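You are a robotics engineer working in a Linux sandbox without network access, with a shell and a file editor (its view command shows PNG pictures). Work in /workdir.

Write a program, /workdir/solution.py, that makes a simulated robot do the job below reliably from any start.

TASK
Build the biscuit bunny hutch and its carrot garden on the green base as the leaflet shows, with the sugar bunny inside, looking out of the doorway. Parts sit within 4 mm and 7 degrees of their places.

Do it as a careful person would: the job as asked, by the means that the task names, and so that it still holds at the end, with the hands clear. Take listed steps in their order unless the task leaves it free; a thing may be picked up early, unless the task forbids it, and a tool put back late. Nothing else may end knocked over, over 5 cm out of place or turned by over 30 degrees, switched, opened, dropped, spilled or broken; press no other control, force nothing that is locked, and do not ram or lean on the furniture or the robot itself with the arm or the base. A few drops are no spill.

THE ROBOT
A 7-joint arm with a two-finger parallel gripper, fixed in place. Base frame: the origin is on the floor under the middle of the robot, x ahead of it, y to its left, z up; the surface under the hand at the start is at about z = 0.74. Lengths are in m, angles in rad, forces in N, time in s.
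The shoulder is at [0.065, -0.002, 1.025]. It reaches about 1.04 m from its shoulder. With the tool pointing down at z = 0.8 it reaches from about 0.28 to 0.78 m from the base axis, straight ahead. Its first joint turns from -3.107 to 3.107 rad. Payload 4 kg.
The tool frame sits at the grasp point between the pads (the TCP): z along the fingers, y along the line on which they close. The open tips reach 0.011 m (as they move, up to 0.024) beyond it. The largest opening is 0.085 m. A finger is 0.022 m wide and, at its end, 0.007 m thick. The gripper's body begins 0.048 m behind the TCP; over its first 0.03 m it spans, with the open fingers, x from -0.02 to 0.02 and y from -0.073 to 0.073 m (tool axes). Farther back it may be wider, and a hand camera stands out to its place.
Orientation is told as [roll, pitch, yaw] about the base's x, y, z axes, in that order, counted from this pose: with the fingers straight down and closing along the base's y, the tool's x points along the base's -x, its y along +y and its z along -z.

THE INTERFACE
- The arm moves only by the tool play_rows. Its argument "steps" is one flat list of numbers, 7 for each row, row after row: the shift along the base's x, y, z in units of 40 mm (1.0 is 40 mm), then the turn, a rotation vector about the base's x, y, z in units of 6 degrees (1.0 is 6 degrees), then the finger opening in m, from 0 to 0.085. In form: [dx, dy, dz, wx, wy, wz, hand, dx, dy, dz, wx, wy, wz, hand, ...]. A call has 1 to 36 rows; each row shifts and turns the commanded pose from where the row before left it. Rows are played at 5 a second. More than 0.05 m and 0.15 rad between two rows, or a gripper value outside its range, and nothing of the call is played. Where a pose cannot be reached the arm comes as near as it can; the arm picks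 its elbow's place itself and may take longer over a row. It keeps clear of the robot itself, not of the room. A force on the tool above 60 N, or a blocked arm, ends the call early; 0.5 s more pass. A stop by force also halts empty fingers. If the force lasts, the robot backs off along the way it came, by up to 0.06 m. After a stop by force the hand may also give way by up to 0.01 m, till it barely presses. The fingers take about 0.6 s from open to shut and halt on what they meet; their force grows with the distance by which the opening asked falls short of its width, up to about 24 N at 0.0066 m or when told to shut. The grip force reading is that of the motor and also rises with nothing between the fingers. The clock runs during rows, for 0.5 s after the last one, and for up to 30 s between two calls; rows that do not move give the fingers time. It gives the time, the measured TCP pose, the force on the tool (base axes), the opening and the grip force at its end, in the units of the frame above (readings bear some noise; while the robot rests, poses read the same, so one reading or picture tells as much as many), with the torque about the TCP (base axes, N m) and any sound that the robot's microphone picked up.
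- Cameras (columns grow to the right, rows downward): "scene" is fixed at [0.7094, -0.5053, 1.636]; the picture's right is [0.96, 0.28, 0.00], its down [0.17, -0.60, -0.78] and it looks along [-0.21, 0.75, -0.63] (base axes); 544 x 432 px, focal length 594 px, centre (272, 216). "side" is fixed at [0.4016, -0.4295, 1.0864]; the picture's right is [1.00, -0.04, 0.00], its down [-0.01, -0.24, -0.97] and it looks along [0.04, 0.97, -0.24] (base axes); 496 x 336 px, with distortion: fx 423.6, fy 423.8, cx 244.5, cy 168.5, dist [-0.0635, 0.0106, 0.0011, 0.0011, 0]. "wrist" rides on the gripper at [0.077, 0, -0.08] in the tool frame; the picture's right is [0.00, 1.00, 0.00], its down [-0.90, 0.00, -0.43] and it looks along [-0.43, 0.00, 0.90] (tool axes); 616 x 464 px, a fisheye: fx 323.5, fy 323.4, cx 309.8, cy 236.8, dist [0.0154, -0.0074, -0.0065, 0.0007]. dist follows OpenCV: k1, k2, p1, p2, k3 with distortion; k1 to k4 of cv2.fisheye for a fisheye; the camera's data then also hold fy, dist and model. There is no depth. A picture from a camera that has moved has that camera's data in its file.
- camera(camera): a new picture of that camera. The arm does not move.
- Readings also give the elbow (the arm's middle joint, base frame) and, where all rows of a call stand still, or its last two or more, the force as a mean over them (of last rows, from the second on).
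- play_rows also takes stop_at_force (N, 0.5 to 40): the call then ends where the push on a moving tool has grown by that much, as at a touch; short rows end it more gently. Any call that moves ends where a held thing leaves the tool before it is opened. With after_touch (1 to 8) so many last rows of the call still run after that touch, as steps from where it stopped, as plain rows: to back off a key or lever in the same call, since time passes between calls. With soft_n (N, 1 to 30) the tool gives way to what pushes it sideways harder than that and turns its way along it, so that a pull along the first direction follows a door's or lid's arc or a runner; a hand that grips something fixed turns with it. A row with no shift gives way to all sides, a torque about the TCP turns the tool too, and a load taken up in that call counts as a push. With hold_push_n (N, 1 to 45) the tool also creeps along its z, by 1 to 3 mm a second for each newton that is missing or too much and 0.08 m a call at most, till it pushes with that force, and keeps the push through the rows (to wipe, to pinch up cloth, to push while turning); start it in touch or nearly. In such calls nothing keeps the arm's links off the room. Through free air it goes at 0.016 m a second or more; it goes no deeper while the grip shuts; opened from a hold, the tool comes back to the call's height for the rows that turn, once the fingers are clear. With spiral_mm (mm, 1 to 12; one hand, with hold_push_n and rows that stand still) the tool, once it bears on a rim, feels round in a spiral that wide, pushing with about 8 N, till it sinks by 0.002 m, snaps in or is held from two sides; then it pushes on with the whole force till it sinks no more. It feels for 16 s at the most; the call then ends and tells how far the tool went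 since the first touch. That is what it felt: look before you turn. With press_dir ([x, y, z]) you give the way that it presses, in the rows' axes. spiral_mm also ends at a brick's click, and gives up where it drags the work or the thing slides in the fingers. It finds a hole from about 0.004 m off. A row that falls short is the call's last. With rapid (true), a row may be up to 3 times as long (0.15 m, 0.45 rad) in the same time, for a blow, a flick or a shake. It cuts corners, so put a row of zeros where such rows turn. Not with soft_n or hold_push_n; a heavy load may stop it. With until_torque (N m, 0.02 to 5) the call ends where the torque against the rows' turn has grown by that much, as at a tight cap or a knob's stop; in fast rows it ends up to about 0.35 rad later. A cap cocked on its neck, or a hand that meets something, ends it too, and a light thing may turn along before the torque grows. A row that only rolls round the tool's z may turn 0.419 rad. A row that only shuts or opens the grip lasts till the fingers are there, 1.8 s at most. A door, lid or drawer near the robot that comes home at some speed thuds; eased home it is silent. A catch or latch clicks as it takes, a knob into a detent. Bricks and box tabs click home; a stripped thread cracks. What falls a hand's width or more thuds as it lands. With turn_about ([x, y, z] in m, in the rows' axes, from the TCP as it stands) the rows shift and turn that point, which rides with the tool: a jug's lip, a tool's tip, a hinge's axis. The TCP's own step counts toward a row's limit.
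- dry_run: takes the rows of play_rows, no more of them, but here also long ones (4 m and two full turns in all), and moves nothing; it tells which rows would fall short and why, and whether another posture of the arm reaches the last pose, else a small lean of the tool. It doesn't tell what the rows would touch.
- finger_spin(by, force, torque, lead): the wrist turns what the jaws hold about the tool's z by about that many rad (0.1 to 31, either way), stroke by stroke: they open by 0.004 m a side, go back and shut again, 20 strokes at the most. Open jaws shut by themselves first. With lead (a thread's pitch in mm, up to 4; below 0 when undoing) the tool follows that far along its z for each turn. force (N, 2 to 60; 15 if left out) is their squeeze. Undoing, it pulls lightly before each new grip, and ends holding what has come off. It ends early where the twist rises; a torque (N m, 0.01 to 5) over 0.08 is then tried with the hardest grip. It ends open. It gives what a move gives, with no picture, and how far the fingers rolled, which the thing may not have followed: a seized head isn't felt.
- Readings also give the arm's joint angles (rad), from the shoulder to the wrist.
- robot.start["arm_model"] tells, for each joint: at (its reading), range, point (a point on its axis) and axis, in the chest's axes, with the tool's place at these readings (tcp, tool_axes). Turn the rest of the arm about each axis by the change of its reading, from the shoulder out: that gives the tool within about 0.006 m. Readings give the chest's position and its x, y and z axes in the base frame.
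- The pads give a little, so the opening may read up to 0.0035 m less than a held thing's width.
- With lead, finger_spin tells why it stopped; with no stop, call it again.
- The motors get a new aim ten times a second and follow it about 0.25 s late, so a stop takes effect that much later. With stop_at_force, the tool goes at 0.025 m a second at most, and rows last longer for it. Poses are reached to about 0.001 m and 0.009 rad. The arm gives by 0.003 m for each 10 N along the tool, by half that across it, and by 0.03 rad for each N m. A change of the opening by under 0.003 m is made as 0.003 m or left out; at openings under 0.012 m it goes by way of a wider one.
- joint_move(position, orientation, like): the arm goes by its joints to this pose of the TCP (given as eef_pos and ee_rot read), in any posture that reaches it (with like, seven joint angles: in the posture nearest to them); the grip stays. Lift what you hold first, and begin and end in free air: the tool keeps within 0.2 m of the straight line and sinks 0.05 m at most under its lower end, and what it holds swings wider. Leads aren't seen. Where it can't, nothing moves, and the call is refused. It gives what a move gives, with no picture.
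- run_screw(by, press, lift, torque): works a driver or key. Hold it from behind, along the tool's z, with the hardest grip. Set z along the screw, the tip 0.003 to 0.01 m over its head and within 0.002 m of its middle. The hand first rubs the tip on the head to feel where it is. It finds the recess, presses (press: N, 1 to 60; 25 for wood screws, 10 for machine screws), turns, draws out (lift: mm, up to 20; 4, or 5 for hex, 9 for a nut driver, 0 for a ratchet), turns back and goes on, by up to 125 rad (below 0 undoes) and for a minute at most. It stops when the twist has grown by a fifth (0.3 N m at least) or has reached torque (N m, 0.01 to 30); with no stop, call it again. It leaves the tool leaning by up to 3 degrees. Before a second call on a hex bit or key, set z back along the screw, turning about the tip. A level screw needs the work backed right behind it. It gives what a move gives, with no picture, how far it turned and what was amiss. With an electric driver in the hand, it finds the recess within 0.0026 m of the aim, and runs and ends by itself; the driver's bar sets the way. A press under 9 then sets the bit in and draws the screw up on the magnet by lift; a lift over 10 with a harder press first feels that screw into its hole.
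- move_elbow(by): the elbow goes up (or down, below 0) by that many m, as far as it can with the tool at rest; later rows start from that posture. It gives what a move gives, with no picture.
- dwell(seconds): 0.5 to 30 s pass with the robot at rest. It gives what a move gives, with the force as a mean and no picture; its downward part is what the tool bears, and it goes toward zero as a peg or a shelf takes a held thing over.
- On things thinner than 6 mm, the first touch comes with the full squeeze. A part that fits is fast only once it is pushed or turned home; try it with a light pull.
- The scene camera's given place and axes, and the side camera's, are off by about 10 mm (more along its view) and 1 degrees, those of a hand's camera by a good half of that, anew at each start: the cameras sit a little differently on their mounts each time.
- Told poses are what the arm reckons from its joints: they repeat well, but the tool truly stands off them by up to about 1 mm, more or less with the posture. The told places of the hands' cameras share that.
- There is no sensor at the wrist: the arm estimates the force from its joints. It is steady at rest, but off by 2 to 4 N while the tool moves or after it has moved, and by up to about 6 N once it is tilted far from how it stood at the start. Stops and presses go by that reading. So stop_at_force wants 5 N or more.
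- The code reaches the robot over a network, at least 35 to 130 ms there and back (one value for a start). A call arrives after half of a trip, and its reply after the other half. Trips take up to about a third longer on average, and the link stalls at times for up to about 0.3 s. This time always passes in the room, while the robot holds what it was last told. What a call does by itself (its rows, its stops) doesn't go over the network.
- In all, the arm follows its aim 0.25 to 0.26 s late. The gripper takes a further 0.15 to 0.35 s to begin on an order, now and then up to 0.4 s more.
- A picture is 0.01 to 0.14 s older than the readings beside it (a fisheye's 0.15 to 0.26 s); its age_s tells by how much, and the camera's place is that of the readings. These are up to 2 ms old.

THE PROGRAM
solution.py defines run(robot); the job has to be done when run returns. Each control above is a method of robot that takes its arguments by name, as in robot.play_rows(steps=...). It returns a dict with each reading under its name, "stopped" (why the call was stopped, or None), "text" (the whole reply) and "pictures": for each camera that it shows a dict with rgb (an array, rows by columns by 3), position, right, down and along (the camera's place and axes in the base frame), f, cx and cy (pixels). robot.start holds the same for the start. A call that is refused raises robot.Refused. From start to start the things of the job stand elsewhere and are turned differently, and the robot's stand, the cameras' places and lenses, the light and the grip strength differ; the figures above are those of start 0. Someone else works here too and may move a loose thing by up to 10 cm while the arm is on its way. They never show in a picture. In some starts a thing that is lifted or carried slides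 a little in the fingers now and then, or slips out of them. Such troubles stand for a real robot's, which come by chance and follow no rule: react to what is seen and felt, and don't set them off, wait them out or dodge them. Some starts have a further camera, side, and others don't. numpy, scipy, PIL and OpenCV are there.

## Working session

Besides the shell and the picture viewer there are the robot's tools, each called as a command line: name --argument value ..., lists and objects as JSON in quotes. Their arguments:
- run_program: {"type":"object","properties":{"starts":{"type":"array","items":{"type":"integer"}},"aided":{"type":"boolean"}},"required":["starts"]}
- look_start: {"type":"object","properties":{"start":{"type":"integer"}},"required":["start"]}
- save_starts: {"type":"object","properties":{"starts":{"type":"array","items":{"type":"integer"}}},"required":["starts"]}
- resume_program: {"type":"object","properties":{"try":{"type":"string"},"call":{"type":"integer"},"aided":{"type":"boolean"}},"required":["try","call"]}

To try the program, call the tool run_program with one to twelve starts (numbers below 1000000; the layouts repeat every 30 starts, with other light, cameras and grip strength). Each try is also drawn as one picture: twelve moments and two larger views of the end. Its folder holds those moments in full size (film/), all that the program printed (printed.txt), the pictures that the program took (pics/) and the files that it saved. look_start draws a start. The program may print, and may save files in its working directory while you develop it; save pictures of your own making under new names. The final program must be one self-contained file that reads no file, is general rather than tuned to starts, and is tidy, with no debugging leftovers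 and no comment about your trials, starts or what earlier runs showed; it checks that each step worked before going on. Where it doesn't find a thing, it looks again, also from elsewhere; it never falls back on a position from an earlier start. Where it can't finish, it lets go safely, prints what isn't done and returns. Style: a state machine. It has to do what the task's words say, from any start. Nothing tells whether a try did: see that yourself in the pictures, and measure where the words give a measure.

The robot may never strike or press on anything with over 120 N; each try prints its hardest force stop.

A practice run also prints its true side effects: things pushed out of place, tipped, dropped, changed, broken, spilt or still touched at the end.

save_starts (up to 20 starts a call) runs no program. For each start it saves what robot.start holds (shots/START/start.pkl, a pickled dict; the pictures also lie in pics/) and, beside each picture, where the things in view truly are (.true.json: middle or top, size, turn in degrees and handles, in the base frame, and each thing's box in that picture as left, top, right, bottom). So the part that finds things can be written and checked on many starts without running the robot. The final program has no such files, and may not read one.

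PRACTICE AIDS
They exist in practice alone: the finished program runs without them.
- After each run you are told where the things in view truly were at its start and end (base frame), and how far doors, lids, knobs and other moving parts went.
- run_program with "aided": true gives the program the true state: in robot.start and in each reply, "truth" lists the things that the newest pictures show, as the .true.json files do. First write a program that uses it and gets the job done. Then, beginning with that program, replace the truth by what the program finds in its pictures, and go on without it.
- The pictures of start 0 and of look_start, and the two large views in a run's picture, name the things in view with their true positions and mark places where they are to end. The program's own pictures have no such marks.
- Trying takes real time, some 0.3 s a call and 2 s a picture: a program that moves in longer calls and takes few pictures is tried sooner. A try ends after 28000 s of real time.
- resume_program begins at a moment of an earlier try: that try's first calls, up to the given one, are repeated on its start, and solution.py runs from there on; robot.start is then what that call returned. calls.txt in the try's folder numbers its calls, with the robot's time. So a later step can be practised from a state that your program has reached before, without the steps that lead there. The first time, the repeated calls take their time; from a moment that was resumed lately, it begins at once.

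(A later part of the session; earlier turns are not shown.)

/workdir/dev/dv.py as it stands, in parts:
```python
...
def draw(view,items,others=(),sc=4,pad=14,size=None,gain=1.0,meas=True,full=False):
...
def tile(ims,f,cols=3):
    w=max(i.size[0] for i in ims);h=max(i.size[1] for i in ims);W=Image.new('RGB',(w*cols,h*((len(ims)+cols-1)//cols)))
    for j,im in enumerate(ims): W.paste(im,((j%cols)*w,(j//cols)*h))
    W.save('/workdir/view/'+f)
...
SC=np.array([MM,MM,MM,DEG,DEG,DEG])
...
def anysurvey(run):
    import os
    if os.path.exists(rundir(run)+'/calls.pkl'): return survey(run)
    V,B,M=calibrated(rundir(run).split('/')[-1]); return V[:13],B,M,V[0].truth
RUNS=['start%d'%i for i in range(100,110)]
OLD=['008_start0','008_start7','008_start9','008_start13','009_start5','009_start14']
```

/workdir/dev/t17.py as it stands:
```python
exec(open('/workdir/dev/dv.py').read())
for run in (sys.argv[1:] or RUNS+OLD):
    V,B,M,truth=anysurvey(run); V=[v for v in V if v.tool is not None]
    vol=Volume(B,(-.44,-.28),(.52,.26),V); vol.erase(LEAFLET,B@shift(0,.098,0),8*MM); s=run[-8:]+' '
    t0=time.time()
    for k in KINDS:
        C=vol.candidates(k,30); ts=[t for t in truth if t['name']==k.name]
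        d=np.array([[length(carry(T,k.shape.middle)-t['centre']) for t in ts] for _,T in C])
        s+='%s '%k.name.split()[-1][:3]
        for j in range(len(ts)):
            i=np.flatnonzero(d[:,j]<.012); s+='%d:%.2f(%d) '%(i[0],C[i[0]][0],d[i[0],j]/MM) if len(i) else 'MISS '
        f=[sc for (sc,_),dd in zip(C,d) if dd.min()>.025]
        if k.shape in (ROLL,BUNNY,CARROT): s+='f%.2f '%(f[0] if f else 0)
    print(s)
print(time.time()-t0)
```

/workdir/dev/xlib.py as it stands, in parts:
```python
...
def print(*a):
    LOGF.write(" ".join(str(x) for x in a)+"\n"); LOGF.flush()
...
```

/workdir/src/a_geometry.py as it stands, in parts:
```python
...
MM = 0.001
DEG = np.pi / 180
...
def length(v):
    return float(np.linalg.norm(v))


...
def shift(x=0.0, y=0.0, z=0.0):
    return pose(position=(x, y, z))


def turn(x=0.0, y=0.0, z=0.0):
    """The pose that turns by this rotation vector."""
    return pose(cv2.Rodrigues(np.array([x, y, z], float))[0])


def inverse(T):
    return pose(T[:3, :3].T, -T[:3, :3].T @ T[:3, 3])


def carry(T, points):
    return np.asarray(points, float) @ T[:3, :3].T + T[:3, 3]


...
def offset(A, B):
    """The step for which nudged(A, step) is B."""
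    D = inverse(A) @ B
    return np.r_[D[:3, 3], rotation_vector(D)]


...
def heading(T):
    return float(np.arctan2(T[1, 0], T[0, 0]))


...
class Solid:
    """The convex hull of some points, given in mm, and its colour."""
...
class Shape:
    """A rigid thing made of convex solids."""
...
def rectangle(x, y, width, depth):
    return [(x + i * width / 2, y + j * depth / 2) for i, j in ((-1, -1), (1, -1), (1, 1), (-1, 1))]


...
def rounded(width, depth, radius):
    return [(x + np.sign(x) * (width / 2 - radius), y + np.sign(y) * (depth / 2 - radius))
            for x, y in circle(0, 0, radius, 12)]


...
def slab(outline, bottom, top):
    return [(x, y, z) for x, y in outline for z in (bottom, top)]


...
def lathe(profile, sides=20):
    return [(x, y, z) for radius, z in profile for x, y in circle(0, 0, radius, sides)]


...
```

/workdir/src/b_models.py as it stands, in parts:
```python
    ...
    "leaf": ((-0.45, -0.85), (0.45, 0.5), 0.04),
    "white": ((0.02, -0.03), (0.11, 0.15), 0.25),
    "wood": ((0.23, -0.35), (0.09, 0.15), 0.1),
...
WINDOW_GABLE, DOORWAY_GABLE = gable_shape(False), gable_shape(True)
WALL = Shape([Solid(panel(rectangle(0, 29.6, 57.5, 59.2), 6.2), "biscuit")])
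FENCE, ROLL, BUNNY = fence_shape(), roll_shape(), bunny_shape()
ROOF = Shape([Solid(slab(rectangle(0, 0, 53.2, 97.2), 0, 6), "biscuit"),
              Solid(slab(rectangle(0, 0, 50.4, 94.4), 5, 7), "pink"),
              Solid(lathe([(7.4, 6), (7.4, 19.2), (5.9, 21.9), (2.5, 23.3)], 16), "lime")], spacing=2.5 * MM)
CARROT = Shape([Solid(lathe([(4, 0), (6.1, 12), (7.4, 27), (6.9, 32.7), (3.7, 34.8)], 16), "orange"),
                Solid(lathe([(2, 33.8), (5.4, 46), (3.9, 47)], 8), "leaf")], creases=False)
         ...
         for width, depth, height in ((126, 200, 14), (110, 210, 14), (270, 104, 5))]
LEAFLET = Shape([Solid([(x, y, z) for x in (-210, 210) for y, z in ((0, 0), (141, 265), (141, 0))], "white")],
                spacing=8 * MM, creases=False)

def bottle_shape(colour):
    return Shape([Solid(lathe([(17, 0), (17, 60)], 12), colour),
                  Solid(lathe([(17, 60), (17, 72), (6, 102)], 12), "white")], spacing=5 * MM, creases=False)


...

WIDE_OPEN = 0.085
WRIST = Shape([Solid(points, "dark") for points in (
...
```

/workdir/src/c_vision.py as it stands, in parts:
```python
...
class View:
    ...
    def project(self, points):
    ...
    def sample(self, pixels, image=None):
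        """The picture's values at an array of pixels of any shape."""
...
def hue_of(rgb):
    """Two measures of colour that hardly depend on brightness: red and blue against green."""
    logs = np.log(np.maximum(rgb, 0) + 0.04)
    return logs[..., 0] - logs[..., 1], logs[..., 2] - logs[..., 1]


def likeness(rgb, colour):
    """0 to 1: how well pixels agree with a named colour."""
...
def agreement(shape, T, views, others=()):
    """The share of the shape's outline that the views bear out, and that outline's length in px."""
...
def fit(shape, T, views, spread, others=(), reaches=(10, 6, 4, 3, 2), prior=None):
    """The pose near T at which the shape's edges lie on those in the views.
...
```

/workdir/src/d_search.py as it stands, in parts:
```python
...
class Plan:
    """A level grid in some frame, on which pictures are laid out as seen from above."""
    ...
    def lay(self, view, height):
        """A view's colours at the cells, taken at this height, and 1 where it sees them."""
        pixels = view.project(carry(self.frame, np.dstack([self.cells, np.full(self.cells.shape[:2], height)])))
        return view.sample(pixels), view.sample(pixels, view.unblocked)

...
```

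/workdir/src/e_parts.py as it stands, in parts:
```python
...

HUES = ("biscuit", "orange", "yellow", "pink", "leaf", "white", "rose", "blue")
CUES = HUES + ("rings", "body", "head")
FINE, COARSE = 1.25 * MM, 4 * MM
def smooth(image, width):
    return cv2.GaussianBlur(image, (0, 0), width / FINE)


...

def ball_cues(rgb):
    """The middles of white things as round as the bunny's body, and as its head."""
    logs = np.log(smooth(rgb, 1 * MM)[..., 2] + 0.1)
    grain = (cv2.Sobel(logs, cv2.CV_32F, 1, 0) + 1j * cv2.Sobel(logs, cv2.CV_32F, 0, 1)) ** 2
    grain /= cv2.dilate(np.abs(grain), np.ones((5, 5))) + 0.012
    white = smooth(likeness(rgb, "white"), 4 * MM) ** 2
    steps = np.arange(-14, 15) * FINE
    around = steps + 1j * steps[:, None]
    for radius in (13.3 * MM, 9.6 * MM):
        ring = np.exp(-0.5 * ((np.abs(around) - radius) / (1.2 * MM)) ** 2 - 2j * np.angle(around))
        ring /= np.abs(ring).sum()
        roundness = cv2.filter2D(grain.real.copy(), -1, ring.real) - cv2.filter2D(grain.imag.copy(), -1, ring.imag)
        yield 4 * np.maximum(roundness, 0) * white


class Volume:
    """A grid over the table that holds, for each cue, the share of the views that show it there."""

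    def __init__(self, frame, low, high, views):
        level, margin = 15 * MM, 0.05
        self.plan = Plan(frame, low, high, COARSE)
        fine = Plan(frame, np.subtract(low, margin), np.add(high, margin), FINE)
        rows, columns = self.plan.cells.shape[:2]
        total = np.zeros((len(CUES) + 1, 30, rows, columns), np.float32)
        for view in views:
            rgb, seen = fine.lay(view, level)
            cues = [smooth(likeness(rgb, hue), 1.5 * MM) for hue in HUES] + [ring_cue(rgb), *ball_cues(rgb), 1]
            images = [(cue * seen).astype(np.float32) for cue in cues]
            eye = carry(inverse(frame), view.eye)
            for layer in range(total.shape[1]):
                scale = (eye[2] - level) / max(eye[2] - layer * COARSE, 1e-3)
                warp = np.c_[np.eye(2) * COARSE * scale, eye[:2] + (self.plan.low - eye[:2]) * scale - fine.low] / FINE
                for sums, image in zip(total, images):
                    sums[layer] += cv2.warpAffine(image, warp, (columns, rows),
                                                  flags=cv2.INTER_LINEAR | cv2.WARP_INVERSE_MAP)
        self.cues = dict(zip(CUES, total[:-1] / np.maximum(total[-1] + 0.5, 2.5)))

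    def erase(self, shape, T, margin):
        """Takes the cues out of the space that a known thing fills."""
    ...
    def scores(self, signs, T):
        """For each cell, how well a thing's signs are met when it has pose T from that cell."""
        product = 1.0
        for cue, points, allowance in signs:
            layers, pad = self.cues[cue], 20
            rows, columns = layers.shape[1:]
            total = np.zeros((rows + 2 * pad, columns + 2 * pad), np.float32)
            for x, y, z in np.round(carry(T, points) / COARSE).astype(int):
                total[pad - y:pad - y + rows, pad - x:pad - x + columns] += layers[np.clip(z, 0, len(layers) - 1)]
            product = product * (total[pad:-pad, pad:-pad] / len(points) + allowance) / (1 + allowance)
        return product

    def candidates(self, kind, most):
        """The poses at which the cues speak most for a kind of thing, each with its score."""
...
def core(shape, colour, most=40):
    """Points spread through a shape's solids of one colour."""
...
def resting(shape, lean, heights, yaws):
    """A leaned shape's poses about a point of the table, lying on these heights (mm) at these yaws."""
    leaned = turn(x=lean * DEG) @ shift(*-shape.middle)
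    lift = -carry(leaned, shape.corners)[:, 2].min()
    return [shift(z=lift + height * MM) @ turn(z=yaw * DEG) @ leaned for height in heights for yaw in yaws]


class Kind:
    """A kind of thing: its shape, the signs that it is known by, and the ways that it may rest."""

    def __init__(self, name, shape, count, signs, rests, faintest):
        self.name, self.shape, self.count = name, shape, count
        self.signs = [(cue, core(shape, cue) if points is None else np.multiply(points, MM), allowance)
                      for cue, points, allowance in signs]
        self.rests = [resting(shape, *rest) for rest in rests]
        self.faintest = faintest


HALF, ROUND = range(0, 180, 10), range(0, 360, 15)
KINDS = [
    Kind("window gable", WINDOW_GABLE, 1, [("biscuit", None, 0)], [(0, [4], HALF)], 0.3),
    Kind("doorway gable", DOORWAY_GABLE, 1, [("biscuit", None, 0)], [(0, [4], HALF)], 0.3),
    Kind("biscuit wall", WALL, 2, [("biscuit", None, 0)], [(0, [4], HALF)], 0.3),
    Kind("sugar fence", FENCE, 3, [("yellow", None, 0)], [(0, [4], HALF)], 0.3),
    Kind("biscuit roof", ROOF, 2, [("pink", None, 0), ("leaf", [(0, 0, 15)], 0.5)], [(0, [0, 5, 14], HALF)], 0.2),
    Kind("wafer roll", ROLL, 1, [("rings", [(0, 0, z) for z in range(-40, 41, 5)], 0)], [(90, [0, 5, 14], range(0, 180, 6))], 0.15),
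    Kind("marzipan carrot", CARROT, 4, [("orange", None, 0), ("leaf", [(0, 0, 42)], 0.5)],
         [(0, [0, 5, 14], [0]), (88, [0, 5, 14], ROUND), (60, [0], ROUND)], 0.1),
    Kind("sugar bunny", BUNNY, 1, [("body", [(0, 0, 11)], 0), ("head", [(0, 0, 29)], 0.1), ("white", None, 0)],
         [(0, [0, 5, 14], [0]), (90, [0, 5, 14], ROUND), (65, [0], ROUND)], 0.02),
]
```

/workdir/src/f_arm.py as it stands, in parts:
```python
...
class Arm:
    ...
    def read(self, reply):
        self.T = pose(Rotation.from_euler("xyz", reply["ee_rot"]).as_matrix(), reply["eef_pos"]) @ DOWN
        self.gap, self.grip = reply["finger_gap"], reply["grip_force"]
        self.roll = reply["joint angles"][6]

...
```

```bash
cd /workdir && sed -i 's/yield 4 \* np.maximum(roundness, 0) \* white/yield 3 * cv2.dilate(np.maximum(roundness, 0), np.ones((3, 3))) * white/' src/e_parts.py && cat > dev/t18.py <<'E'
exec(open('/workdir/dev/dv.py').read())
ims=[]
for run in ['start100','start105','start109','start106']:
    V,B,M,truth=anysurvey(run); V=[v for v in V if v.tool is not None]
    t=[t for t in truth if t['name']=='sugar bunny'][0]; c=np.array(t['centre']); uv=carry(inverse(B),c)[:2]
    P=Plan(B,uv-.07,uv+.07,FINE); U=[v for v in V if v.sample(v.project(c[None]),v.unblocked)[0]>.9]
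    for v in (U+U)[:4]:
        rgb,seen=P.lay(v,15*MM); a,b=ball_cues(rgb)
        for x in (rgb*.8,np.dstack([a,b,likeness(rgb,'white')*.5])): ims.append(Image.fromarray(np.clip(x*255,0,255).astype(np.uint8)).resize((200,200),Image.BICUBIC))
tile(ims,'a.png',8)
E
python dev/t18.py; python dev/t17.py | sed 's/gab.*bun//' | tr '\n' '|'
```

```text
start100  MISS f0.24 |start101  0:0.25(3) f0.22 |start102  13:0.17(11) f0.24 |start103  MISS f0.25 |start104  MISS f0.21 |start105  MISS f0.23 |start106  MISS f0.28 |start107  0:0.29(6) f0.24 |start108  MISS f0.23 |start109  2:0.28(8) f0.29 |8_start0  0:0.37(11) f0.21 |8_start7  1:0.29(1) f0.32 |8_start9  18:0.16(11) f0.28 |_start13  27:0.14(3) f0.22 |9_start5  MISS f0.24 |_start14  0:0.23(2) f0.22 |0.2299799919128418|
```

View /workdir/view/a.png

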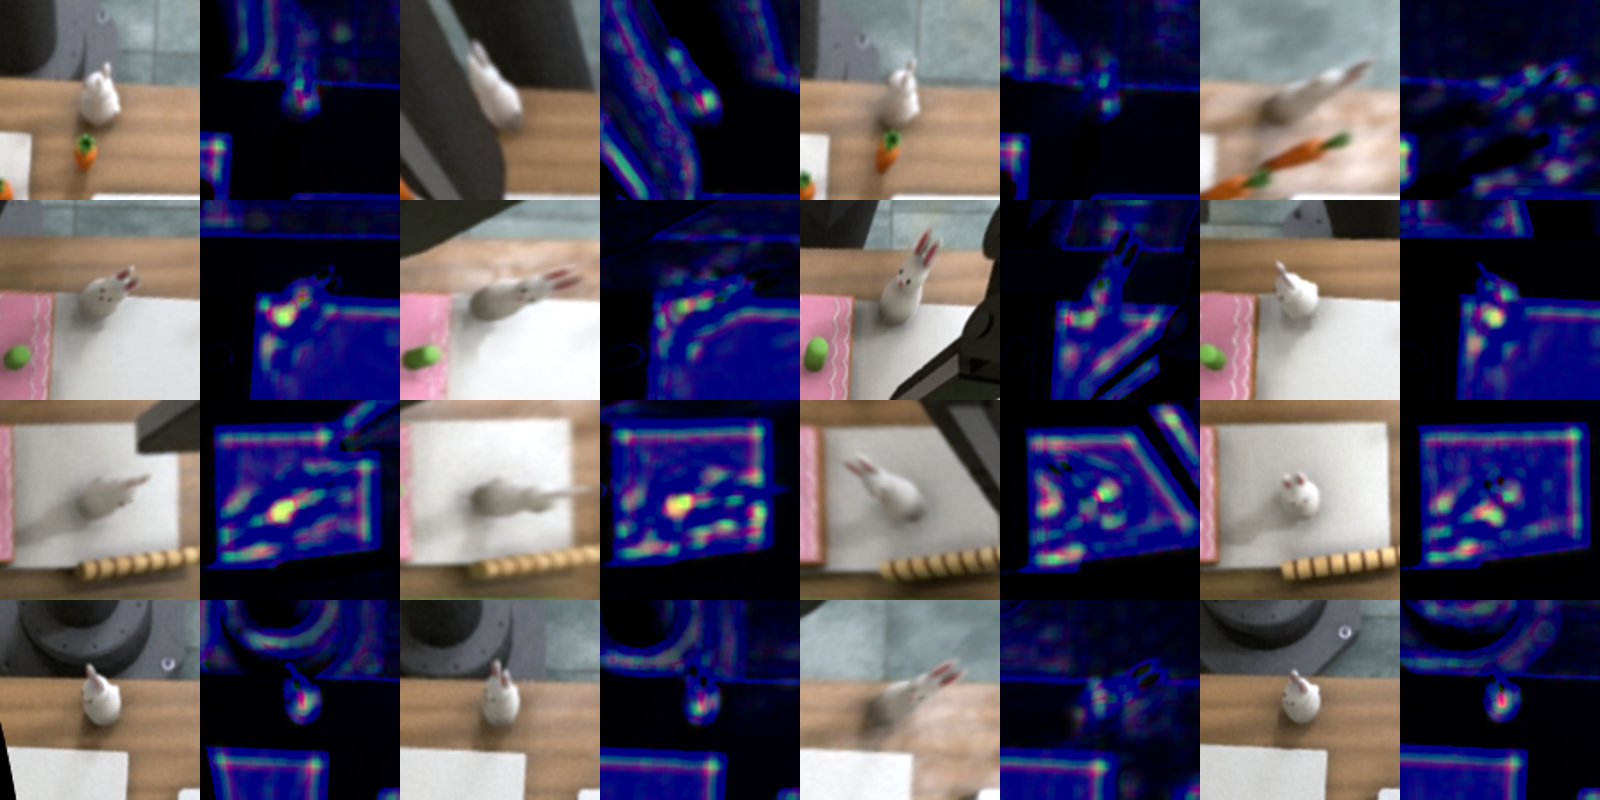

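```bash
cd /workdir && python - <<'E'
s=open('src/e_parts.py').read()
a=s.index('def ball_cues'); b=s.index('class Volume')
s=s[:a]+'''def sugar_cue(rgb):
    """Small white things: pale on a coloured ground, or shaded on a white one."""
    square = np.ones((31, 31))
    white, light = smooth(likeness(rgb, "white"), 1.5 * MM), smooth(rgb.mean(-1), 1 * MM)
    ground = cv2.morphologyEx(cv2.morphologyEx(white, cv2.MORPH_CLOSE, np.ones((5, 5))), cv2.MORPH_OPEN, square)
    rough = cv2.morphologyEx(light, cv2.MORPH_GRADIENT, np.ones((7, 7))) / (light + 0.2)
    plain = cv2.erode(likeness(smooth(rgb, 1 * MM), "white"), np.ones((7, 7)))
    return np.maximum(white - ground, np.minimum(6 * rough, 1) * plain)


'''+s[b:]
s=s.replace('("rings", "body", "head")','("rings", "sugar")').replace('*ball_cues(rgb)','sugar_cue(rgb)').replace('[("body", [(0, 0, 11)], 0), ("head", [(0, 0, 29)], 0.1), ("white", None, 0)]','[("sugar", core(BUNNY, "white") / MM, 0)]').replace('ROUND)], 0.02)','ROUND)], 0.2)')
open('src/e_parts.py','w').write(s)
s=open('src/b_models.py').read()
s=s.replace('"white": ((0.02, -0.03), (0.11, 0.15), 0.25)','"white": ((0.04, -0.06), (0.12, 0.18), 0.38)')
open('src/b_models.py','w').write(s)
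E
sed -i 's/a,b=ball_cues(rgb)/a=b=sugar_cue(rgb)/' dev/t18.py; python dev/t18.py; python dev/t17.py | sed 's/gab.*bun//' | tr '\n' '|'
```

```text
start100  MISS f0.88 |start101  MISS f0.88 |start102  MISS f0.85 |start103  MISS f0.87 |start104  MISS f0.88 |start105  8:0.87(10) f0.88 |start106  MISS f0.88 |start107  18:0.81(1) f0.86 |start108  MISS f0.87 |start109  1:0.88(11) f0.88 |8_start0  9:0.83(3) f0.87 |8_start7  26:0.82(2) f0.87 |8_start9  19:0.86(11) f0.89 |_start13  MISS f0.89 |9_start5  MISS f0.87 |_start14  MISS f0.86 |0.20476078987121582|
```

View /workdir/view/a.png

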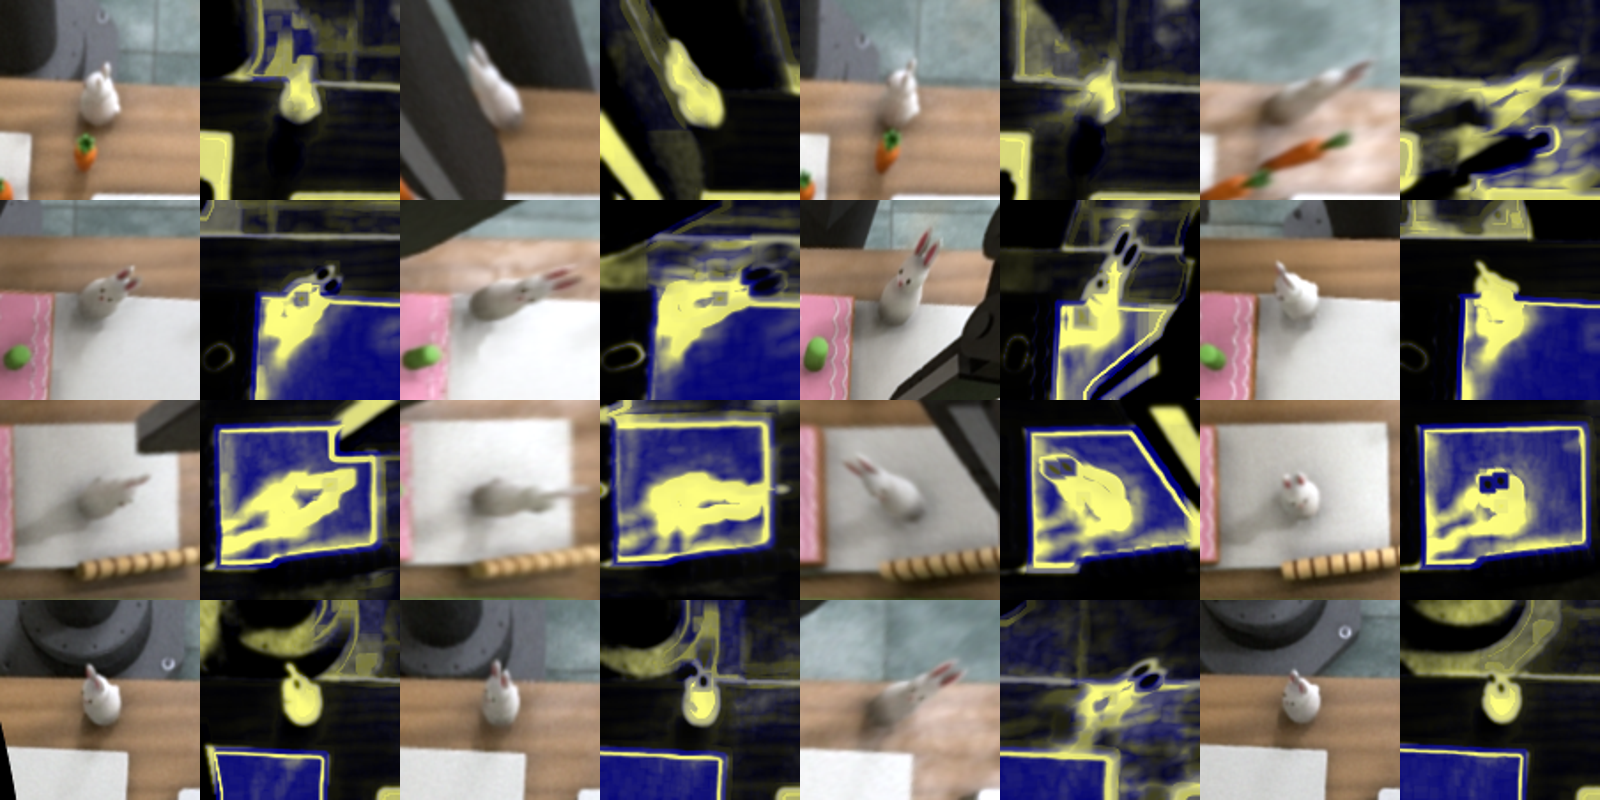

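```bash
cd /workdir && python - <<'E'
s=open('src/e_parts.py').read()
s=s.replace('''total[-1] + 0.5, 2.5)))
''','''total[-1] + 0.5, 2.5)))
        self.cues["bare"] = 1 - self.cues["sugar"]
''').replace('[("sugar", core(BUNNY, "white") / MM, 0)]','[("sugar", core(BUNNY, "white") / MM, 0), ("bare", lathe([(22, 8), (18, 26), (14, 42)], 8), 0)]')
open('src/e_parts.py','w').write(s)
E
python dev/t17.py | sed 's/gab.*bun//' | tr '\n' '|'
```

```text
start100  MISS f0.57 |start101  2:0.59(5) f0.63 |start102  MISS f0.56 |start103  5:0.53(5) f0.55 |start104  3:0.57(5) f0.58 |start105  MISS f0.59 |start106  19:0.52(6) f0.58 |start107  0:0.63(6) f0.53 |start108  2:0.57(5) f0.60 |start109  MISS f0.60 |8_start0  MISS f0.57 |8_start7  MISS f0.58 |8_start9  MISS f0.55 |_start13  1:0.56(6) f0.57 |9_start5  11:0.54(5) f0.58 |_start14  0:0.60(5) f0.60 |0.2653179168701172|
```

```bash
cd /workdir && cat > dev/t19.py <<'E'
exec(open('/workdir/dev/dv.py').read())
ims=[]
for run in ['start100','start105','start109','start102','008_start9','008_start7']:
    V,B,M,truth=anysurvey(run); V=[v for v in V if v.tool is not None]
    vol=Volume(B,(-.44,-.28),(.52,.26),V); vol.erase(LEAFLET,B@shift(0,.098,0),8*MM); k=KINDS[-1]
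    t=[t for t in truth if t['name']=='sugar bunny'][0]; uv=(carry(inverse(B),t['centre'])[:2]-vol.plan.low)/COARSE
    for x in (vol.cues['sugar'][7],np.max([vol.scores(k.signs,T) for T in k.rests[0]],0)**2*2.5):
        im=Image.fromarray(np.clip(x[::-1]*255,0,255).astype(np.uint8)).resize((480,270),Image.BILINEAR).convert('RGB'); x,y=uv[0]*2+1,269-uv[1]*2
        ImageDraw.Draw(im).ellipse([x-14,y-14,x+14,y+14],outline=(255,0,0)); ims.append(im)
tile(ims,'a.png',4)
E
python dev/t19.py
```

```text
(no output)
```

View /workdir/view/a.png

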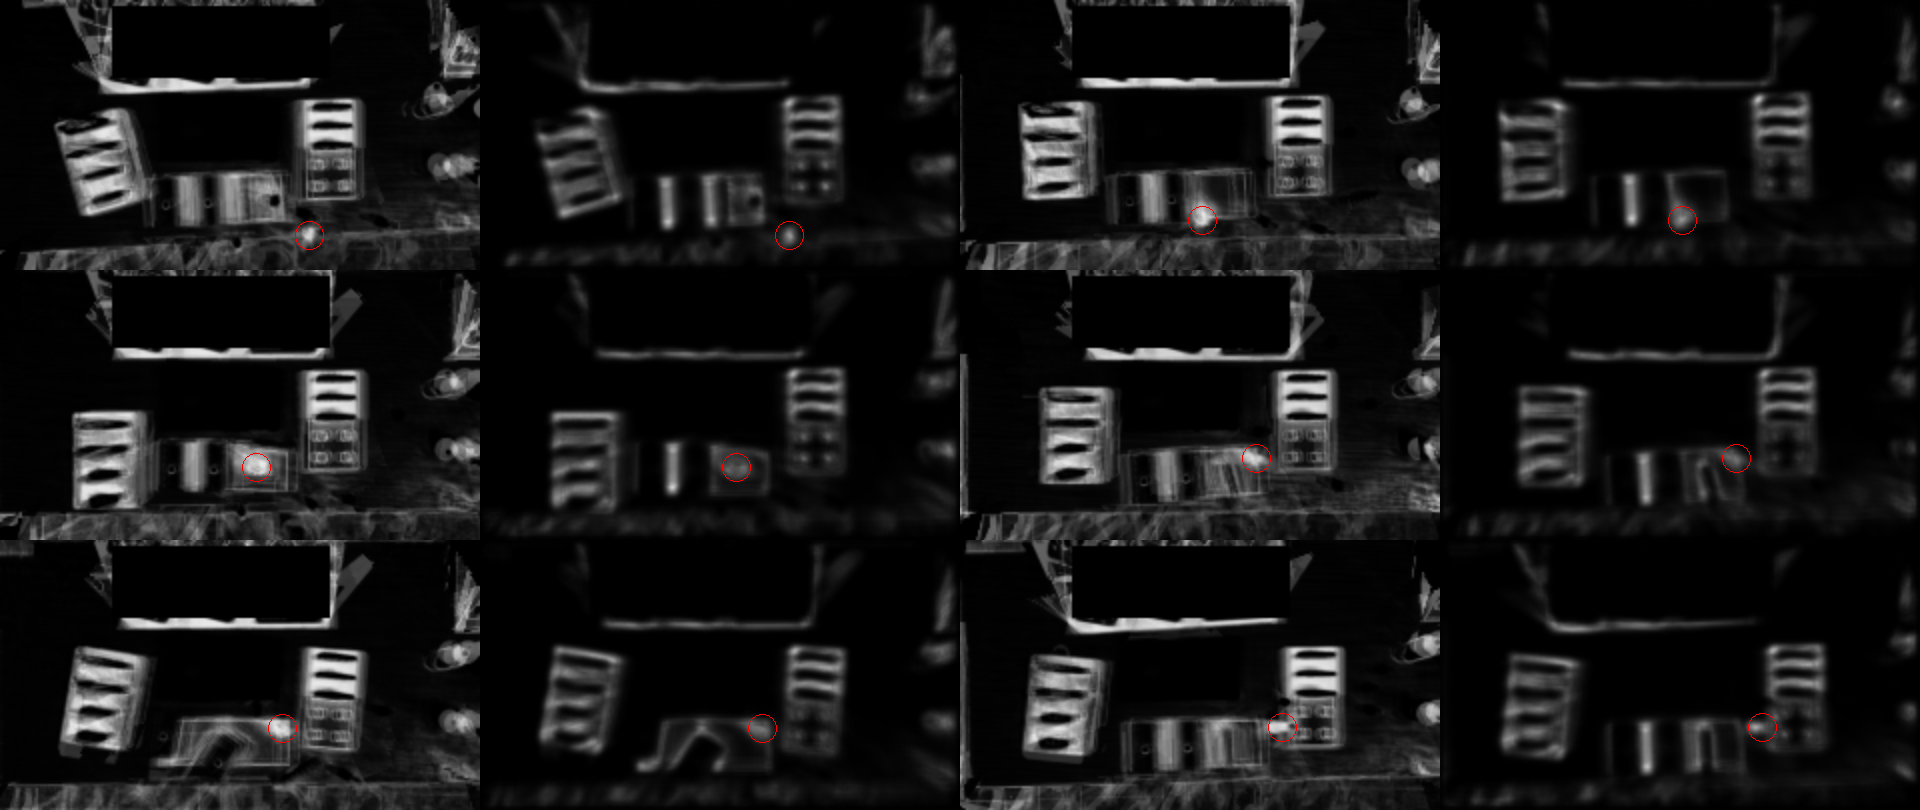

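```bash
cd /workdir && cat > dev/t20.py <<'E'
exec(open('/workdir/dev/dv.py').read())
def mk(kind,a,b,gain):
    def cue(rgb):
        white=smooth(likeness(rgb,'white'),1*MM); light=np.log(rgb.mean(-1)+.1)
        w=np.clip(2*cv2.erode(white,np.ones((3,3)))-.6,0,1)
        near=smooth(light*w,a*MM)/(smooth(w,a*MM)+1e-3); far=smooth(light*w,b*MM)/(smooth(w,b*MM)+1e-3)
        if kind==0: e=np.abs(near-far)*w; e=smooth(e,3*MM)/(smooth(w,3*MM)+.05)
        else: e=np.sqrt(np.maximum(smooth(near**2*w,b*MM)/(smooth(w,b*MM)+1e-3)-(smooth(near*w,b*MM)/(smooth(w,b*MM)+1e-3))**2,0))
        return np.minimum(gain*e,1)*white
    return cue
HUES=('white',); CUES=HUES+('rings','sugar'); ring_cue=lambda rgb:0
D=[]
for run in RUNS+OLD:
    V,B,M,truth=anysurvey(run); D.append(([v for v in V if v.tool is not None],B,[t for t in truth if t['name']=='sugar bunny'][0]))
k=KINDS[-1]; k.signs=k.signs[:1]
for args in [(0,1.2,4,20),(0,1.2,7,12),(1,1.2,4,8),(1,1.2,6,6)]:
    sugar_cue=mk(*args); s=''; ims=[]
    for V,B,t in D:
        vol=Volume(B,(-.44,-.26),(.42,.24),V); vol.erase(LEAFLET,B@shift(0,.098,0),12*MM)
        best=np.max([vol.scores(k.signs,T) for T in k.rests[0]],0)
        pk=np.argwhere((best==ndimage.maximum_filter(best,5))&(best>.05)); pk=pk[np.argsort(-best[tuple(pk.T)])]
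        d=np.linalg.norm(vol.plan.cells[tuple(pk.T)]-carry(inverse(B),t['centre'])[:2],axis=1); i=np.flatnonzero(d<.014)
        s+='%d:%.2f/%.2f(%d) '%(i[0],best[tuple(pk[i[0]])],best[tuple(pk[d>.025][0])],d[i[0]]/MM) if len(i) else 'MISS '
    print(args,s)
E
python dev/t20.py
```

```text
(0, 1.2, 4, 20) 0:0.73/0.70(4) 2:0.68/0.73(3) 2:0.69/0.72(4) 5:0.61/0.74(2) 2:0.65/0.74(2) 2:0.68/0.74(7) 2:0.63/0.73(5) 0:0.70/0.63(5) 2:0.65/0.72(2) 0:0.77/0.72(9) 0:0.79/0.69(6) 0:0.78/0.75(7) 0:0.75/0.65(7) 2:0.64/0.72(2) 2:0.69/0.75(2) 2:0.65/0.72(1) 
(0, 1.2, 7, 12) 0:0.78/0.76(2) 2:0.71/0.78(3) 2:0.72/0.79(2) 2:0.64/0.80(3) 2:0.70/0.79(2) 1:0.78/0.80(7) 2:0.68/0.80(5) 0:0.76/0.61(5) 2:0.68/0.77(2) 0:0.83/0.77(9) 0:0.81/0.75(6) 1:0.81/0.81(7) 0:0.79/0.74(3) 2:0.68/0.79(2) 2:0.73/0.80(2) 2:0.69/0.75(1) 
(1, 1.2, 4, 8) 2:0.75/0.78(4) 2:0.71/0.79(2) 0:0.80/0.77(10) 3:0.67/0.80(3) 2:0.73/0.78(2) 0:0.86/0.78(7) 2:0.75/0.80(4) 0:0.75/0.67(5) 2:0.69/0.79(2) 0:0.85/0.78(6) MISS 0:0.82/0.80(11) 0:0.84/0.80(10) 2:0.70/0.80(2) 2:0.76/0.80(2) 2:0.71/0.75(1) 
(1, 1.2, 6, 6) 2:0.75/0.81(2) 2:0.72/0.82(2) 0:0.81/0.80(10) 4:0.66/0.83(3) 2:0.73/0.81(2) 0:0.87/0.82(7) 2:0.77/0.83(4) 0:0.76/0.70(5) 2:0.68/0.82(2) 0:0.85/0.81(6) 0:0.84/0.78(10) 0:0.84/0.83(11) 0:0.86/0.81(10) 2:0.70/0.82(2) 2:0.76/0.84(2) 2:0.71/0.77(1) 
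```

```bash
cd /workdir && cat > dev/t21.py <<'E'
exec(open('/workdir/dev/dv.py').read())
ims=[]
for run in ['start100','start101','start104','start106','start108','008_start9']:
    V,B,M,truth=anysurvey(run); V=[v for v in V if v.tool is not None]
    P=Plan(B,(-.56,-.3),(.72,.36),2*MM); L=[P.lay(v,0) for v in V]
    rgb=np.nanmedian(np.array([np.where(s[...,None]>.9,c,np.nan) for c,s in L]),0)
    im=Image.fromarray(np.clip(np.nan_to_num(rgb)[::-1]*220,0,255).astype(np.uint8)); d=ImageDraw.Draw(im)
    for u in range(-500,701,100):
        for v in range(-200,301,100): x,y=(u+560)/2,(360-v)/2; d.ellipse([x-1,y-1,x+1,y+1],fill=(0,255,255))
    ims.append(im)
tile(ims,'a.png',2)
E
python dev/t21.py 2>/dev/null
```

```text
(no output)
```

View /workdir/view/a.png

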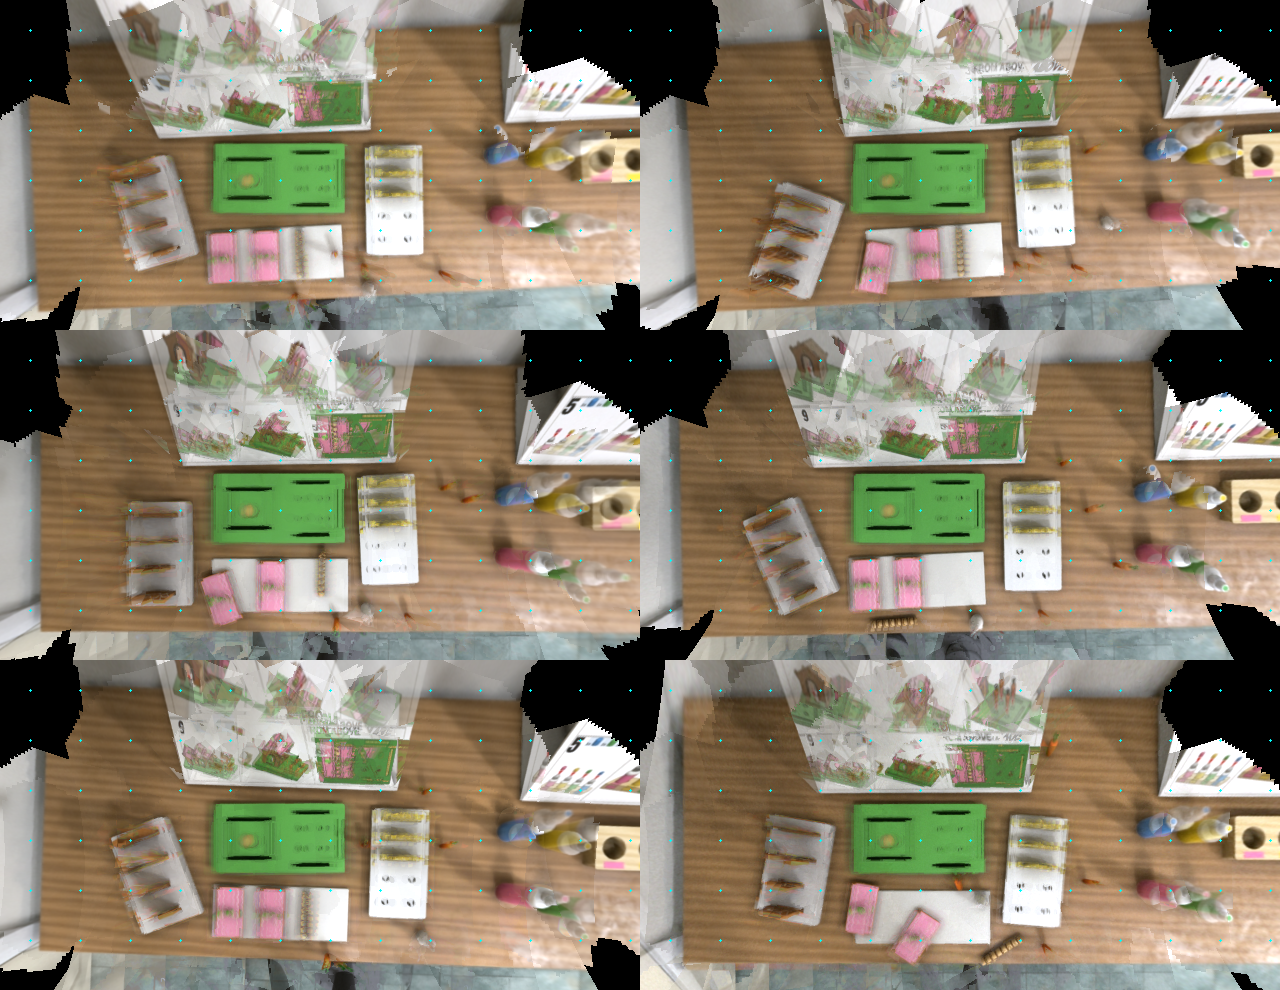

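```bash
cd /workdir && python - <<'E'
s=open('src/e_parts.py').read()
a=s.index('def sugar_cue'); b=s.index('class Volume')
s=s[:a]+'''def sugar_cue(rgb):
    """White that is shaded on a small scale, as a figure is and a tray is not."""
    white = smooth(likeness(rgb, "white"), 1 * MM)
    inside = np.clip(2 * cv2.erode(white, np.ones((3, 3))) - 0.6, 0, 1)

    def mean(image, width):
        return smooth(image * inside, width) / (smooth(inside, width) + 1e-3)

    light = np.log(rgb.mean(-1) + 0.1)
    return np.minimum(12 * mean(np.abs(mean(light, 1.2 * MM) - mean(light, 6 * MM)), 3 * MM), 1) * white


'''+s[b:]
s=s.replace('''        self.cues["bare"] = 1 - self.cues["sugar"]
''','').replace('"white", "rose", "blue")','"white", "wood", "rose", "blue")').replace('self.cues[cue], 20','self.cues[cue], 60')
s=s[:s.index('class Kind:')]+'''class Kind:
    """A kind of thing: its shape, the signs that it is known by, and the ways that it may rest.

    A sign is a cue, the points (mm) that should show it, and how far it may be missing.
    """

    def __init__(self, name, shape, signs, rests, faintest):
        self.name, self.shape, self.faintest = name, shape, faintest
        self.signs = [(cue, core(shape, cue) if points is None else np.multiply(points, MM), allowance)
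                      for cue, points, allowance in signs]
        self.rests = [resting(shape, *rest) for rest in rests]


def along(outline, height, spacing=15):
    """Points along an open outline at one height."""
    return [(*point, height) for a, b in zip(outline, outline[1:])
            for point in np.linspace(a, b, int(length(np.subtract(b, a)) / spacing) + 1, endpoint=False)]


def rack_kind(name, width, depth, height):
    shape = Shape([Solid(slab(rounded(width, depth, 4), 0, height), "white")], spacing=5 * MM)
    inner, outer = (rectangle(0, 0, width + more, depth + more) for more in (-10, 16))
    signs = [("white", along(inner + inner[:1], height), 0), ("wood", along(outer + outer[:1], height), 0.2)]
    return Kind(name, shape, signs, [(0, [0], range(0, 180, 3))], 0.2)


def leaflet_kind(name, end):
    signs = [("white", along([(-204, 4), (end, 4)], 7), 0), ("wood", along([(-222, -9), (end, -9)], 0), 0),
             ("wood", along([(-222, -9), (-222, 40)], 0, 10), 0), ("white", [(-204, y, y * 1.88) for y in (8, 20, 32)], 0)]
    return Kind(name, LEAFLET, signs, [(0, [0], range(-12, 13, 2))], 0.2)


def bottle_kind(colour):
    shape = Shape([Solid(lathe([(17, 0), (17, 72), (6, 102)], 12), colour)], spacing=5 * MM)
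    signs = [(colour, lathe([(10, 15), (10, 45)], 6), 0), ("white", lathe([(6, 72), (3, 88)], 4), 0)]
    return Kind("bottle", shape, signs, [(0, [0], [0])], 0.3)


HALF, ROUND, SUPPORTS = range(0, 180, 10), range(0, 360, 15), (0, 5, 14)
FIXTURES = [leaflet_kind("leaflet", 204), rack_kind("wall rack", 126, 200, 14), rack_kind("fence rack", 110, 210, 14),
            rack_kind("tray", 270, 104, 5), leaflet_kind("next leaflet", -140),
            *map(bottle_kind, ("rose", "blue", "yellow", "leaf"))]
KINDS = [
    Kind("doorway gable", DOORWAY_GABLE, [("biscuit", None, 0)], [(0, [4], HALF)], 0.3),
    Kind("window gable", WINDOW_GABLE, [("biscuit", None, 0)], [(0, [4], HALF)], 0.3),
    Kind("biscuit wall", WALL, [("biscuit", None, 0)], [(0, [4], HALF)], 0.3),
    Kind("sugar fence", FENCE, [("yellow", None, 0)], [(0, [4], HALF)], 0.3),
    Kind("biscuit roof", ROOF, [("pink", None, 0), ("leaf", [(0, 0, 15)], 0.5)], [(0, SUPPORTS, HALF)], 0.2),
    Kind("wafer roll", ROLL, [("rings", [(0, 0, z) for z in range(-40, 41, 5)], 0)],
         [(90, SUPPORTS, range(0, 180, 6))], 0.15),
    Kind("marzipan carrot", CARROT, [("orange", None, 0), ("leaf", [(0, 0, 42)], 0.5)],
         [(0, SUPPORTS, [0]), (88, SUPPORTS, ROUND), (60, [0], ROUND)], 0.1),
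    Kind("sugar bunny", BUNNY, [("sugar", core(BUNNY, "white") / MM, 0)],
         [(0, SUPPORTS, [0]), (90, SUPPORTS, ROUND), (65, [0], ROUND)], 0.3),
]
'''
s=s.replace("leaned = turn(x=lean * DEG) @ shift(*-shape.middle)","leaned = turn(x=lean * DEG) @ shift(z=-shape.middle[2])")
open('src/e_parts.py','w').write(s)
s=open('src/b_models.py').read()
a=s.index('RACKS = '); b=s.index('LEAFLET = '); s=s[:a]+s[b:]
a=s.index('def bottle_shape'); b=s.index('WIDE_OPEN'); s=s[:a].rstrip('\n')+'\n\n'+s[b:]
open('src/b_models.py','w').write(s)
E
cat > dev/t22.py <<'E'
exec(open('/workdir/dev/dv.py').read())
for run in (sys.argv[1:] or RUNS+OLD):
    V,B,M,truth=anysurvey(run); V=[v for v in V if v.tool is not None]
    vol=Volume(B,(-.44,-.28),(.8,.26),V); s=run[-8:]+' '
    t0=time.time()
    for k in FIXTURES:
        C=vol.candidates(k,2)
        if not C: s+='-- '; continue
        sc,T=C[0]; T0=T
        if k.name not in('bottle','next leaflet'): T=fit(k.shape,T,V,np.array([8,8,.5,.2,.2,3])*SC); a=agreement(k.shape,T,V)[0]
        vol.erase(k.shape,T,8*MM); L=inverse(B)@T
        s+='%.2f(%d,%d'%(sc,*L[:2,3]/MM)+(',%d a%.2f d%d) '%(heading(L)/DEG,a,length(offset(T0,T)[:3])/MM) if T is not T0 else ') ')
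    print(s)
print(time.time()-t0)
E
python dev/t22.py
```

```text
start100 0.42(-30,90,2 a0.80 d5) 0.50(-248,-66,16 a0.68 d1) 0.59(223,-41,0 a0.52 d1) 0.43(-10,-148,2 a0.37 d1) 0.34(656,96) 0.52(420,-64) -- -- 0.45(-87,56) 
start101 0.52(60,95,3 a0.82 d5) 0.49(-241,-118,159 a0.59 d3) 0.59(241,-25,3 a0.56 d1) 0.43(28,-145,3 a0.39 d1) 0.34(692,144) 0.57(460,-59) -- -- 0.41(-51,60) 
start102 0.42(22,89,0 a0.78 d3) 0.58(-220,-74,0 a0.63 d5) 0.52(252,-44,0 a0.49 d3) 0.39(25,-159,4 a0.35 d3) 0.32(708,100) 0.51(452,-87) -- -- 0.38(-55,60) 
start103 0.38(34,86,0 a0.78 d3) 0.51(-245,-39,3 a0.65 d5) 0.58(229,-44,0 a0.51 d2) 0.46(0,-150,0 a0.39 d2) 0.37(684,88) 0.53(432,-87) -- -- 0.50(-27,56) 
start104 0.50(17,89,1 a0.85 d3) 0.58(-236,-87,0 a0.69 d4) 0.59(211,-40,2 a0.50 d0) 0.41(0,-150,0 a0.37 d2) 0.41(688,88) 0.55(432,-87) -- -- 0.46(-35,56) 
start105 0.54(9,97,0 a0.84 d2) 0.54(-259,-42,2 a0.73 d3) 0.62(241,-34,0 a0.46 d2) 0.46(-3,-141,2 a0.38 d1) 0.28(680,68) 0.54(444,-75) -- -- -- 
start106 0.42(-2,87,1 a0.82 d5) 0.52(-256,-91,23 a0.71 d0) 0.59(220,-52,0 a0.52 d0) 0.44(-6,-142,2 a0.39 d3) 0.29(676,80) 0.54(436,-79) -- -- 0.46(-95,56) 
start107 0.57(5,99,0 a0.81 d4) 0.56(-258,-50,2 a0.67 d3) 0.56(271,-41,27 a0.49 d2) 0.36(0,-150,0 a0.33 d4) 0.44(684,88) 0.57(432,-87) -- -- -- 
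start108 0.51(22,103,-1 a0.83 d4) 0.52(-244,-71,20 a0.73 d1) 0.59(233,-48,-1 a0.53 d2) 0.45(0,-145,177 a0.38 d1) 0.38(688,76) 0.55(436,-99) -- -- -- 
start109 0.49(-1,92,0 a0.82 d3) 0.53(-235,-125,0 a0.64 d3) 0.61(229,-44,0 a0.55 d2) 0.43(0,-143,179 a0.31 d0) 0.44(684,88) 0.55(432,-87) -- -- 0.32(-43,60) 
8_start0 0.47(10,98,0 a0.81 d3) 0.56(-220,-64,3 a0.64 d1) 0.53(229,-44,0 a0.47 d2) 0.45(6,-145,1 a0.41 d2) 0.21(676,64) 0.61(432,-87) 0.33(432,20) -- 0.35(516,-115) 
8_start7 0.35(-14,93,3 a0.82 d3) 0.56(-247,-73,174 a0.70 d4) 0.56(270,-57,0 a0.47 d3) 0.44(28,-158,1 a0.37 d2) -- 0.58(460,-75) -- -- 0.37(-95,60) 
8_start9 0.46(10,92,0 a0.85 d3) 0.55(-246,-60,170 a0.71 d2) 0.58(225,-61,175 a0.57 d2) 0.40(4,-154,0 a0.39 d4) 0.32(684,76) 0.56(436,-91) -- -- -- 
_start13 0.44(34,86,0 a0.83 d3) 0.55(-245,-39,3 a0.69 d5) 0.61(229,-44,0 a0.53 d2) 0.49(0,-150,0 a0.40 d2) 0.39(676,92) 0.59(432,-87) 0.31(432,20) -- 0.39(-43,60) 
9_start5 0.53(26,108,1 a0.85 d6) 0.52(-253,-74,-1 a0.69 d2) 0.60(240,-46,5 a0.55 d1) 0.46(20,-136,0 a0.40 d4) 0.38(692,120) 0.60(452,-71) 0.39(456,36) -- 0.40(536,-99) 
_start14 0.39(17,89,1 a0.84 d6) 0.55(-236,-87,0 a0.73 d4) 0.62(211,-40,2 a0.57 d0) 0.43(0,-150,0 a0.38 d4) 0.24(676,96) 0.60(432,-91) 0.31(436,16) -- 0.38(-63,60) 
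1.0840375423431396
```

```bash
cd /workdir && cat > dev/t23.py <<'E'
exec(open('/workdir/dev/dv.py').read())
V,B,M,truth=anysurvey('start103'); ims=[]
k=FIXTURES[5]
for v in (V[3],V[4],V[11]):
    ims.append(draw(v,[(k.shape,B@shift(u*MM,w*MM)) for u,w in((432,-87),(432,20),(508,5),(512,-113))],size=450))
tile(ims,'a.png',3)
for u,w in((432,-87),(432,20),(508,5),(512,-113)):
    P=carry(B@shift(u*MM,w*MM),np.array(lathe([(10,15),(10,45)],6))*MM); x=np.vstack([v.sample(v.project(P))[v.sample(v.project(P),v.unblocked)>.9] for v in V]); print([np.percentile(h,[25,50,75]) for h in hue_of(x)],np.median(x.mean(1)))
E
python dev/t23.py
```

```text
[array([0.37, 0.6 , 0.67]), array([-0.06,  0.04,  0.1 ])] 0.42514485
[array([-0.4 , -0.26, -0.01]), array([0.08, 0.22, 0.3 ])] 0.4422405
[array([0.18, 0.19, 0.2 ]), array([-1.32, -1.04, -0.71])] 0.43775505
[array([-0.23, -0.09, -0.01]), array([-0.64, -0.16,  0.02])] 0.5429266
```

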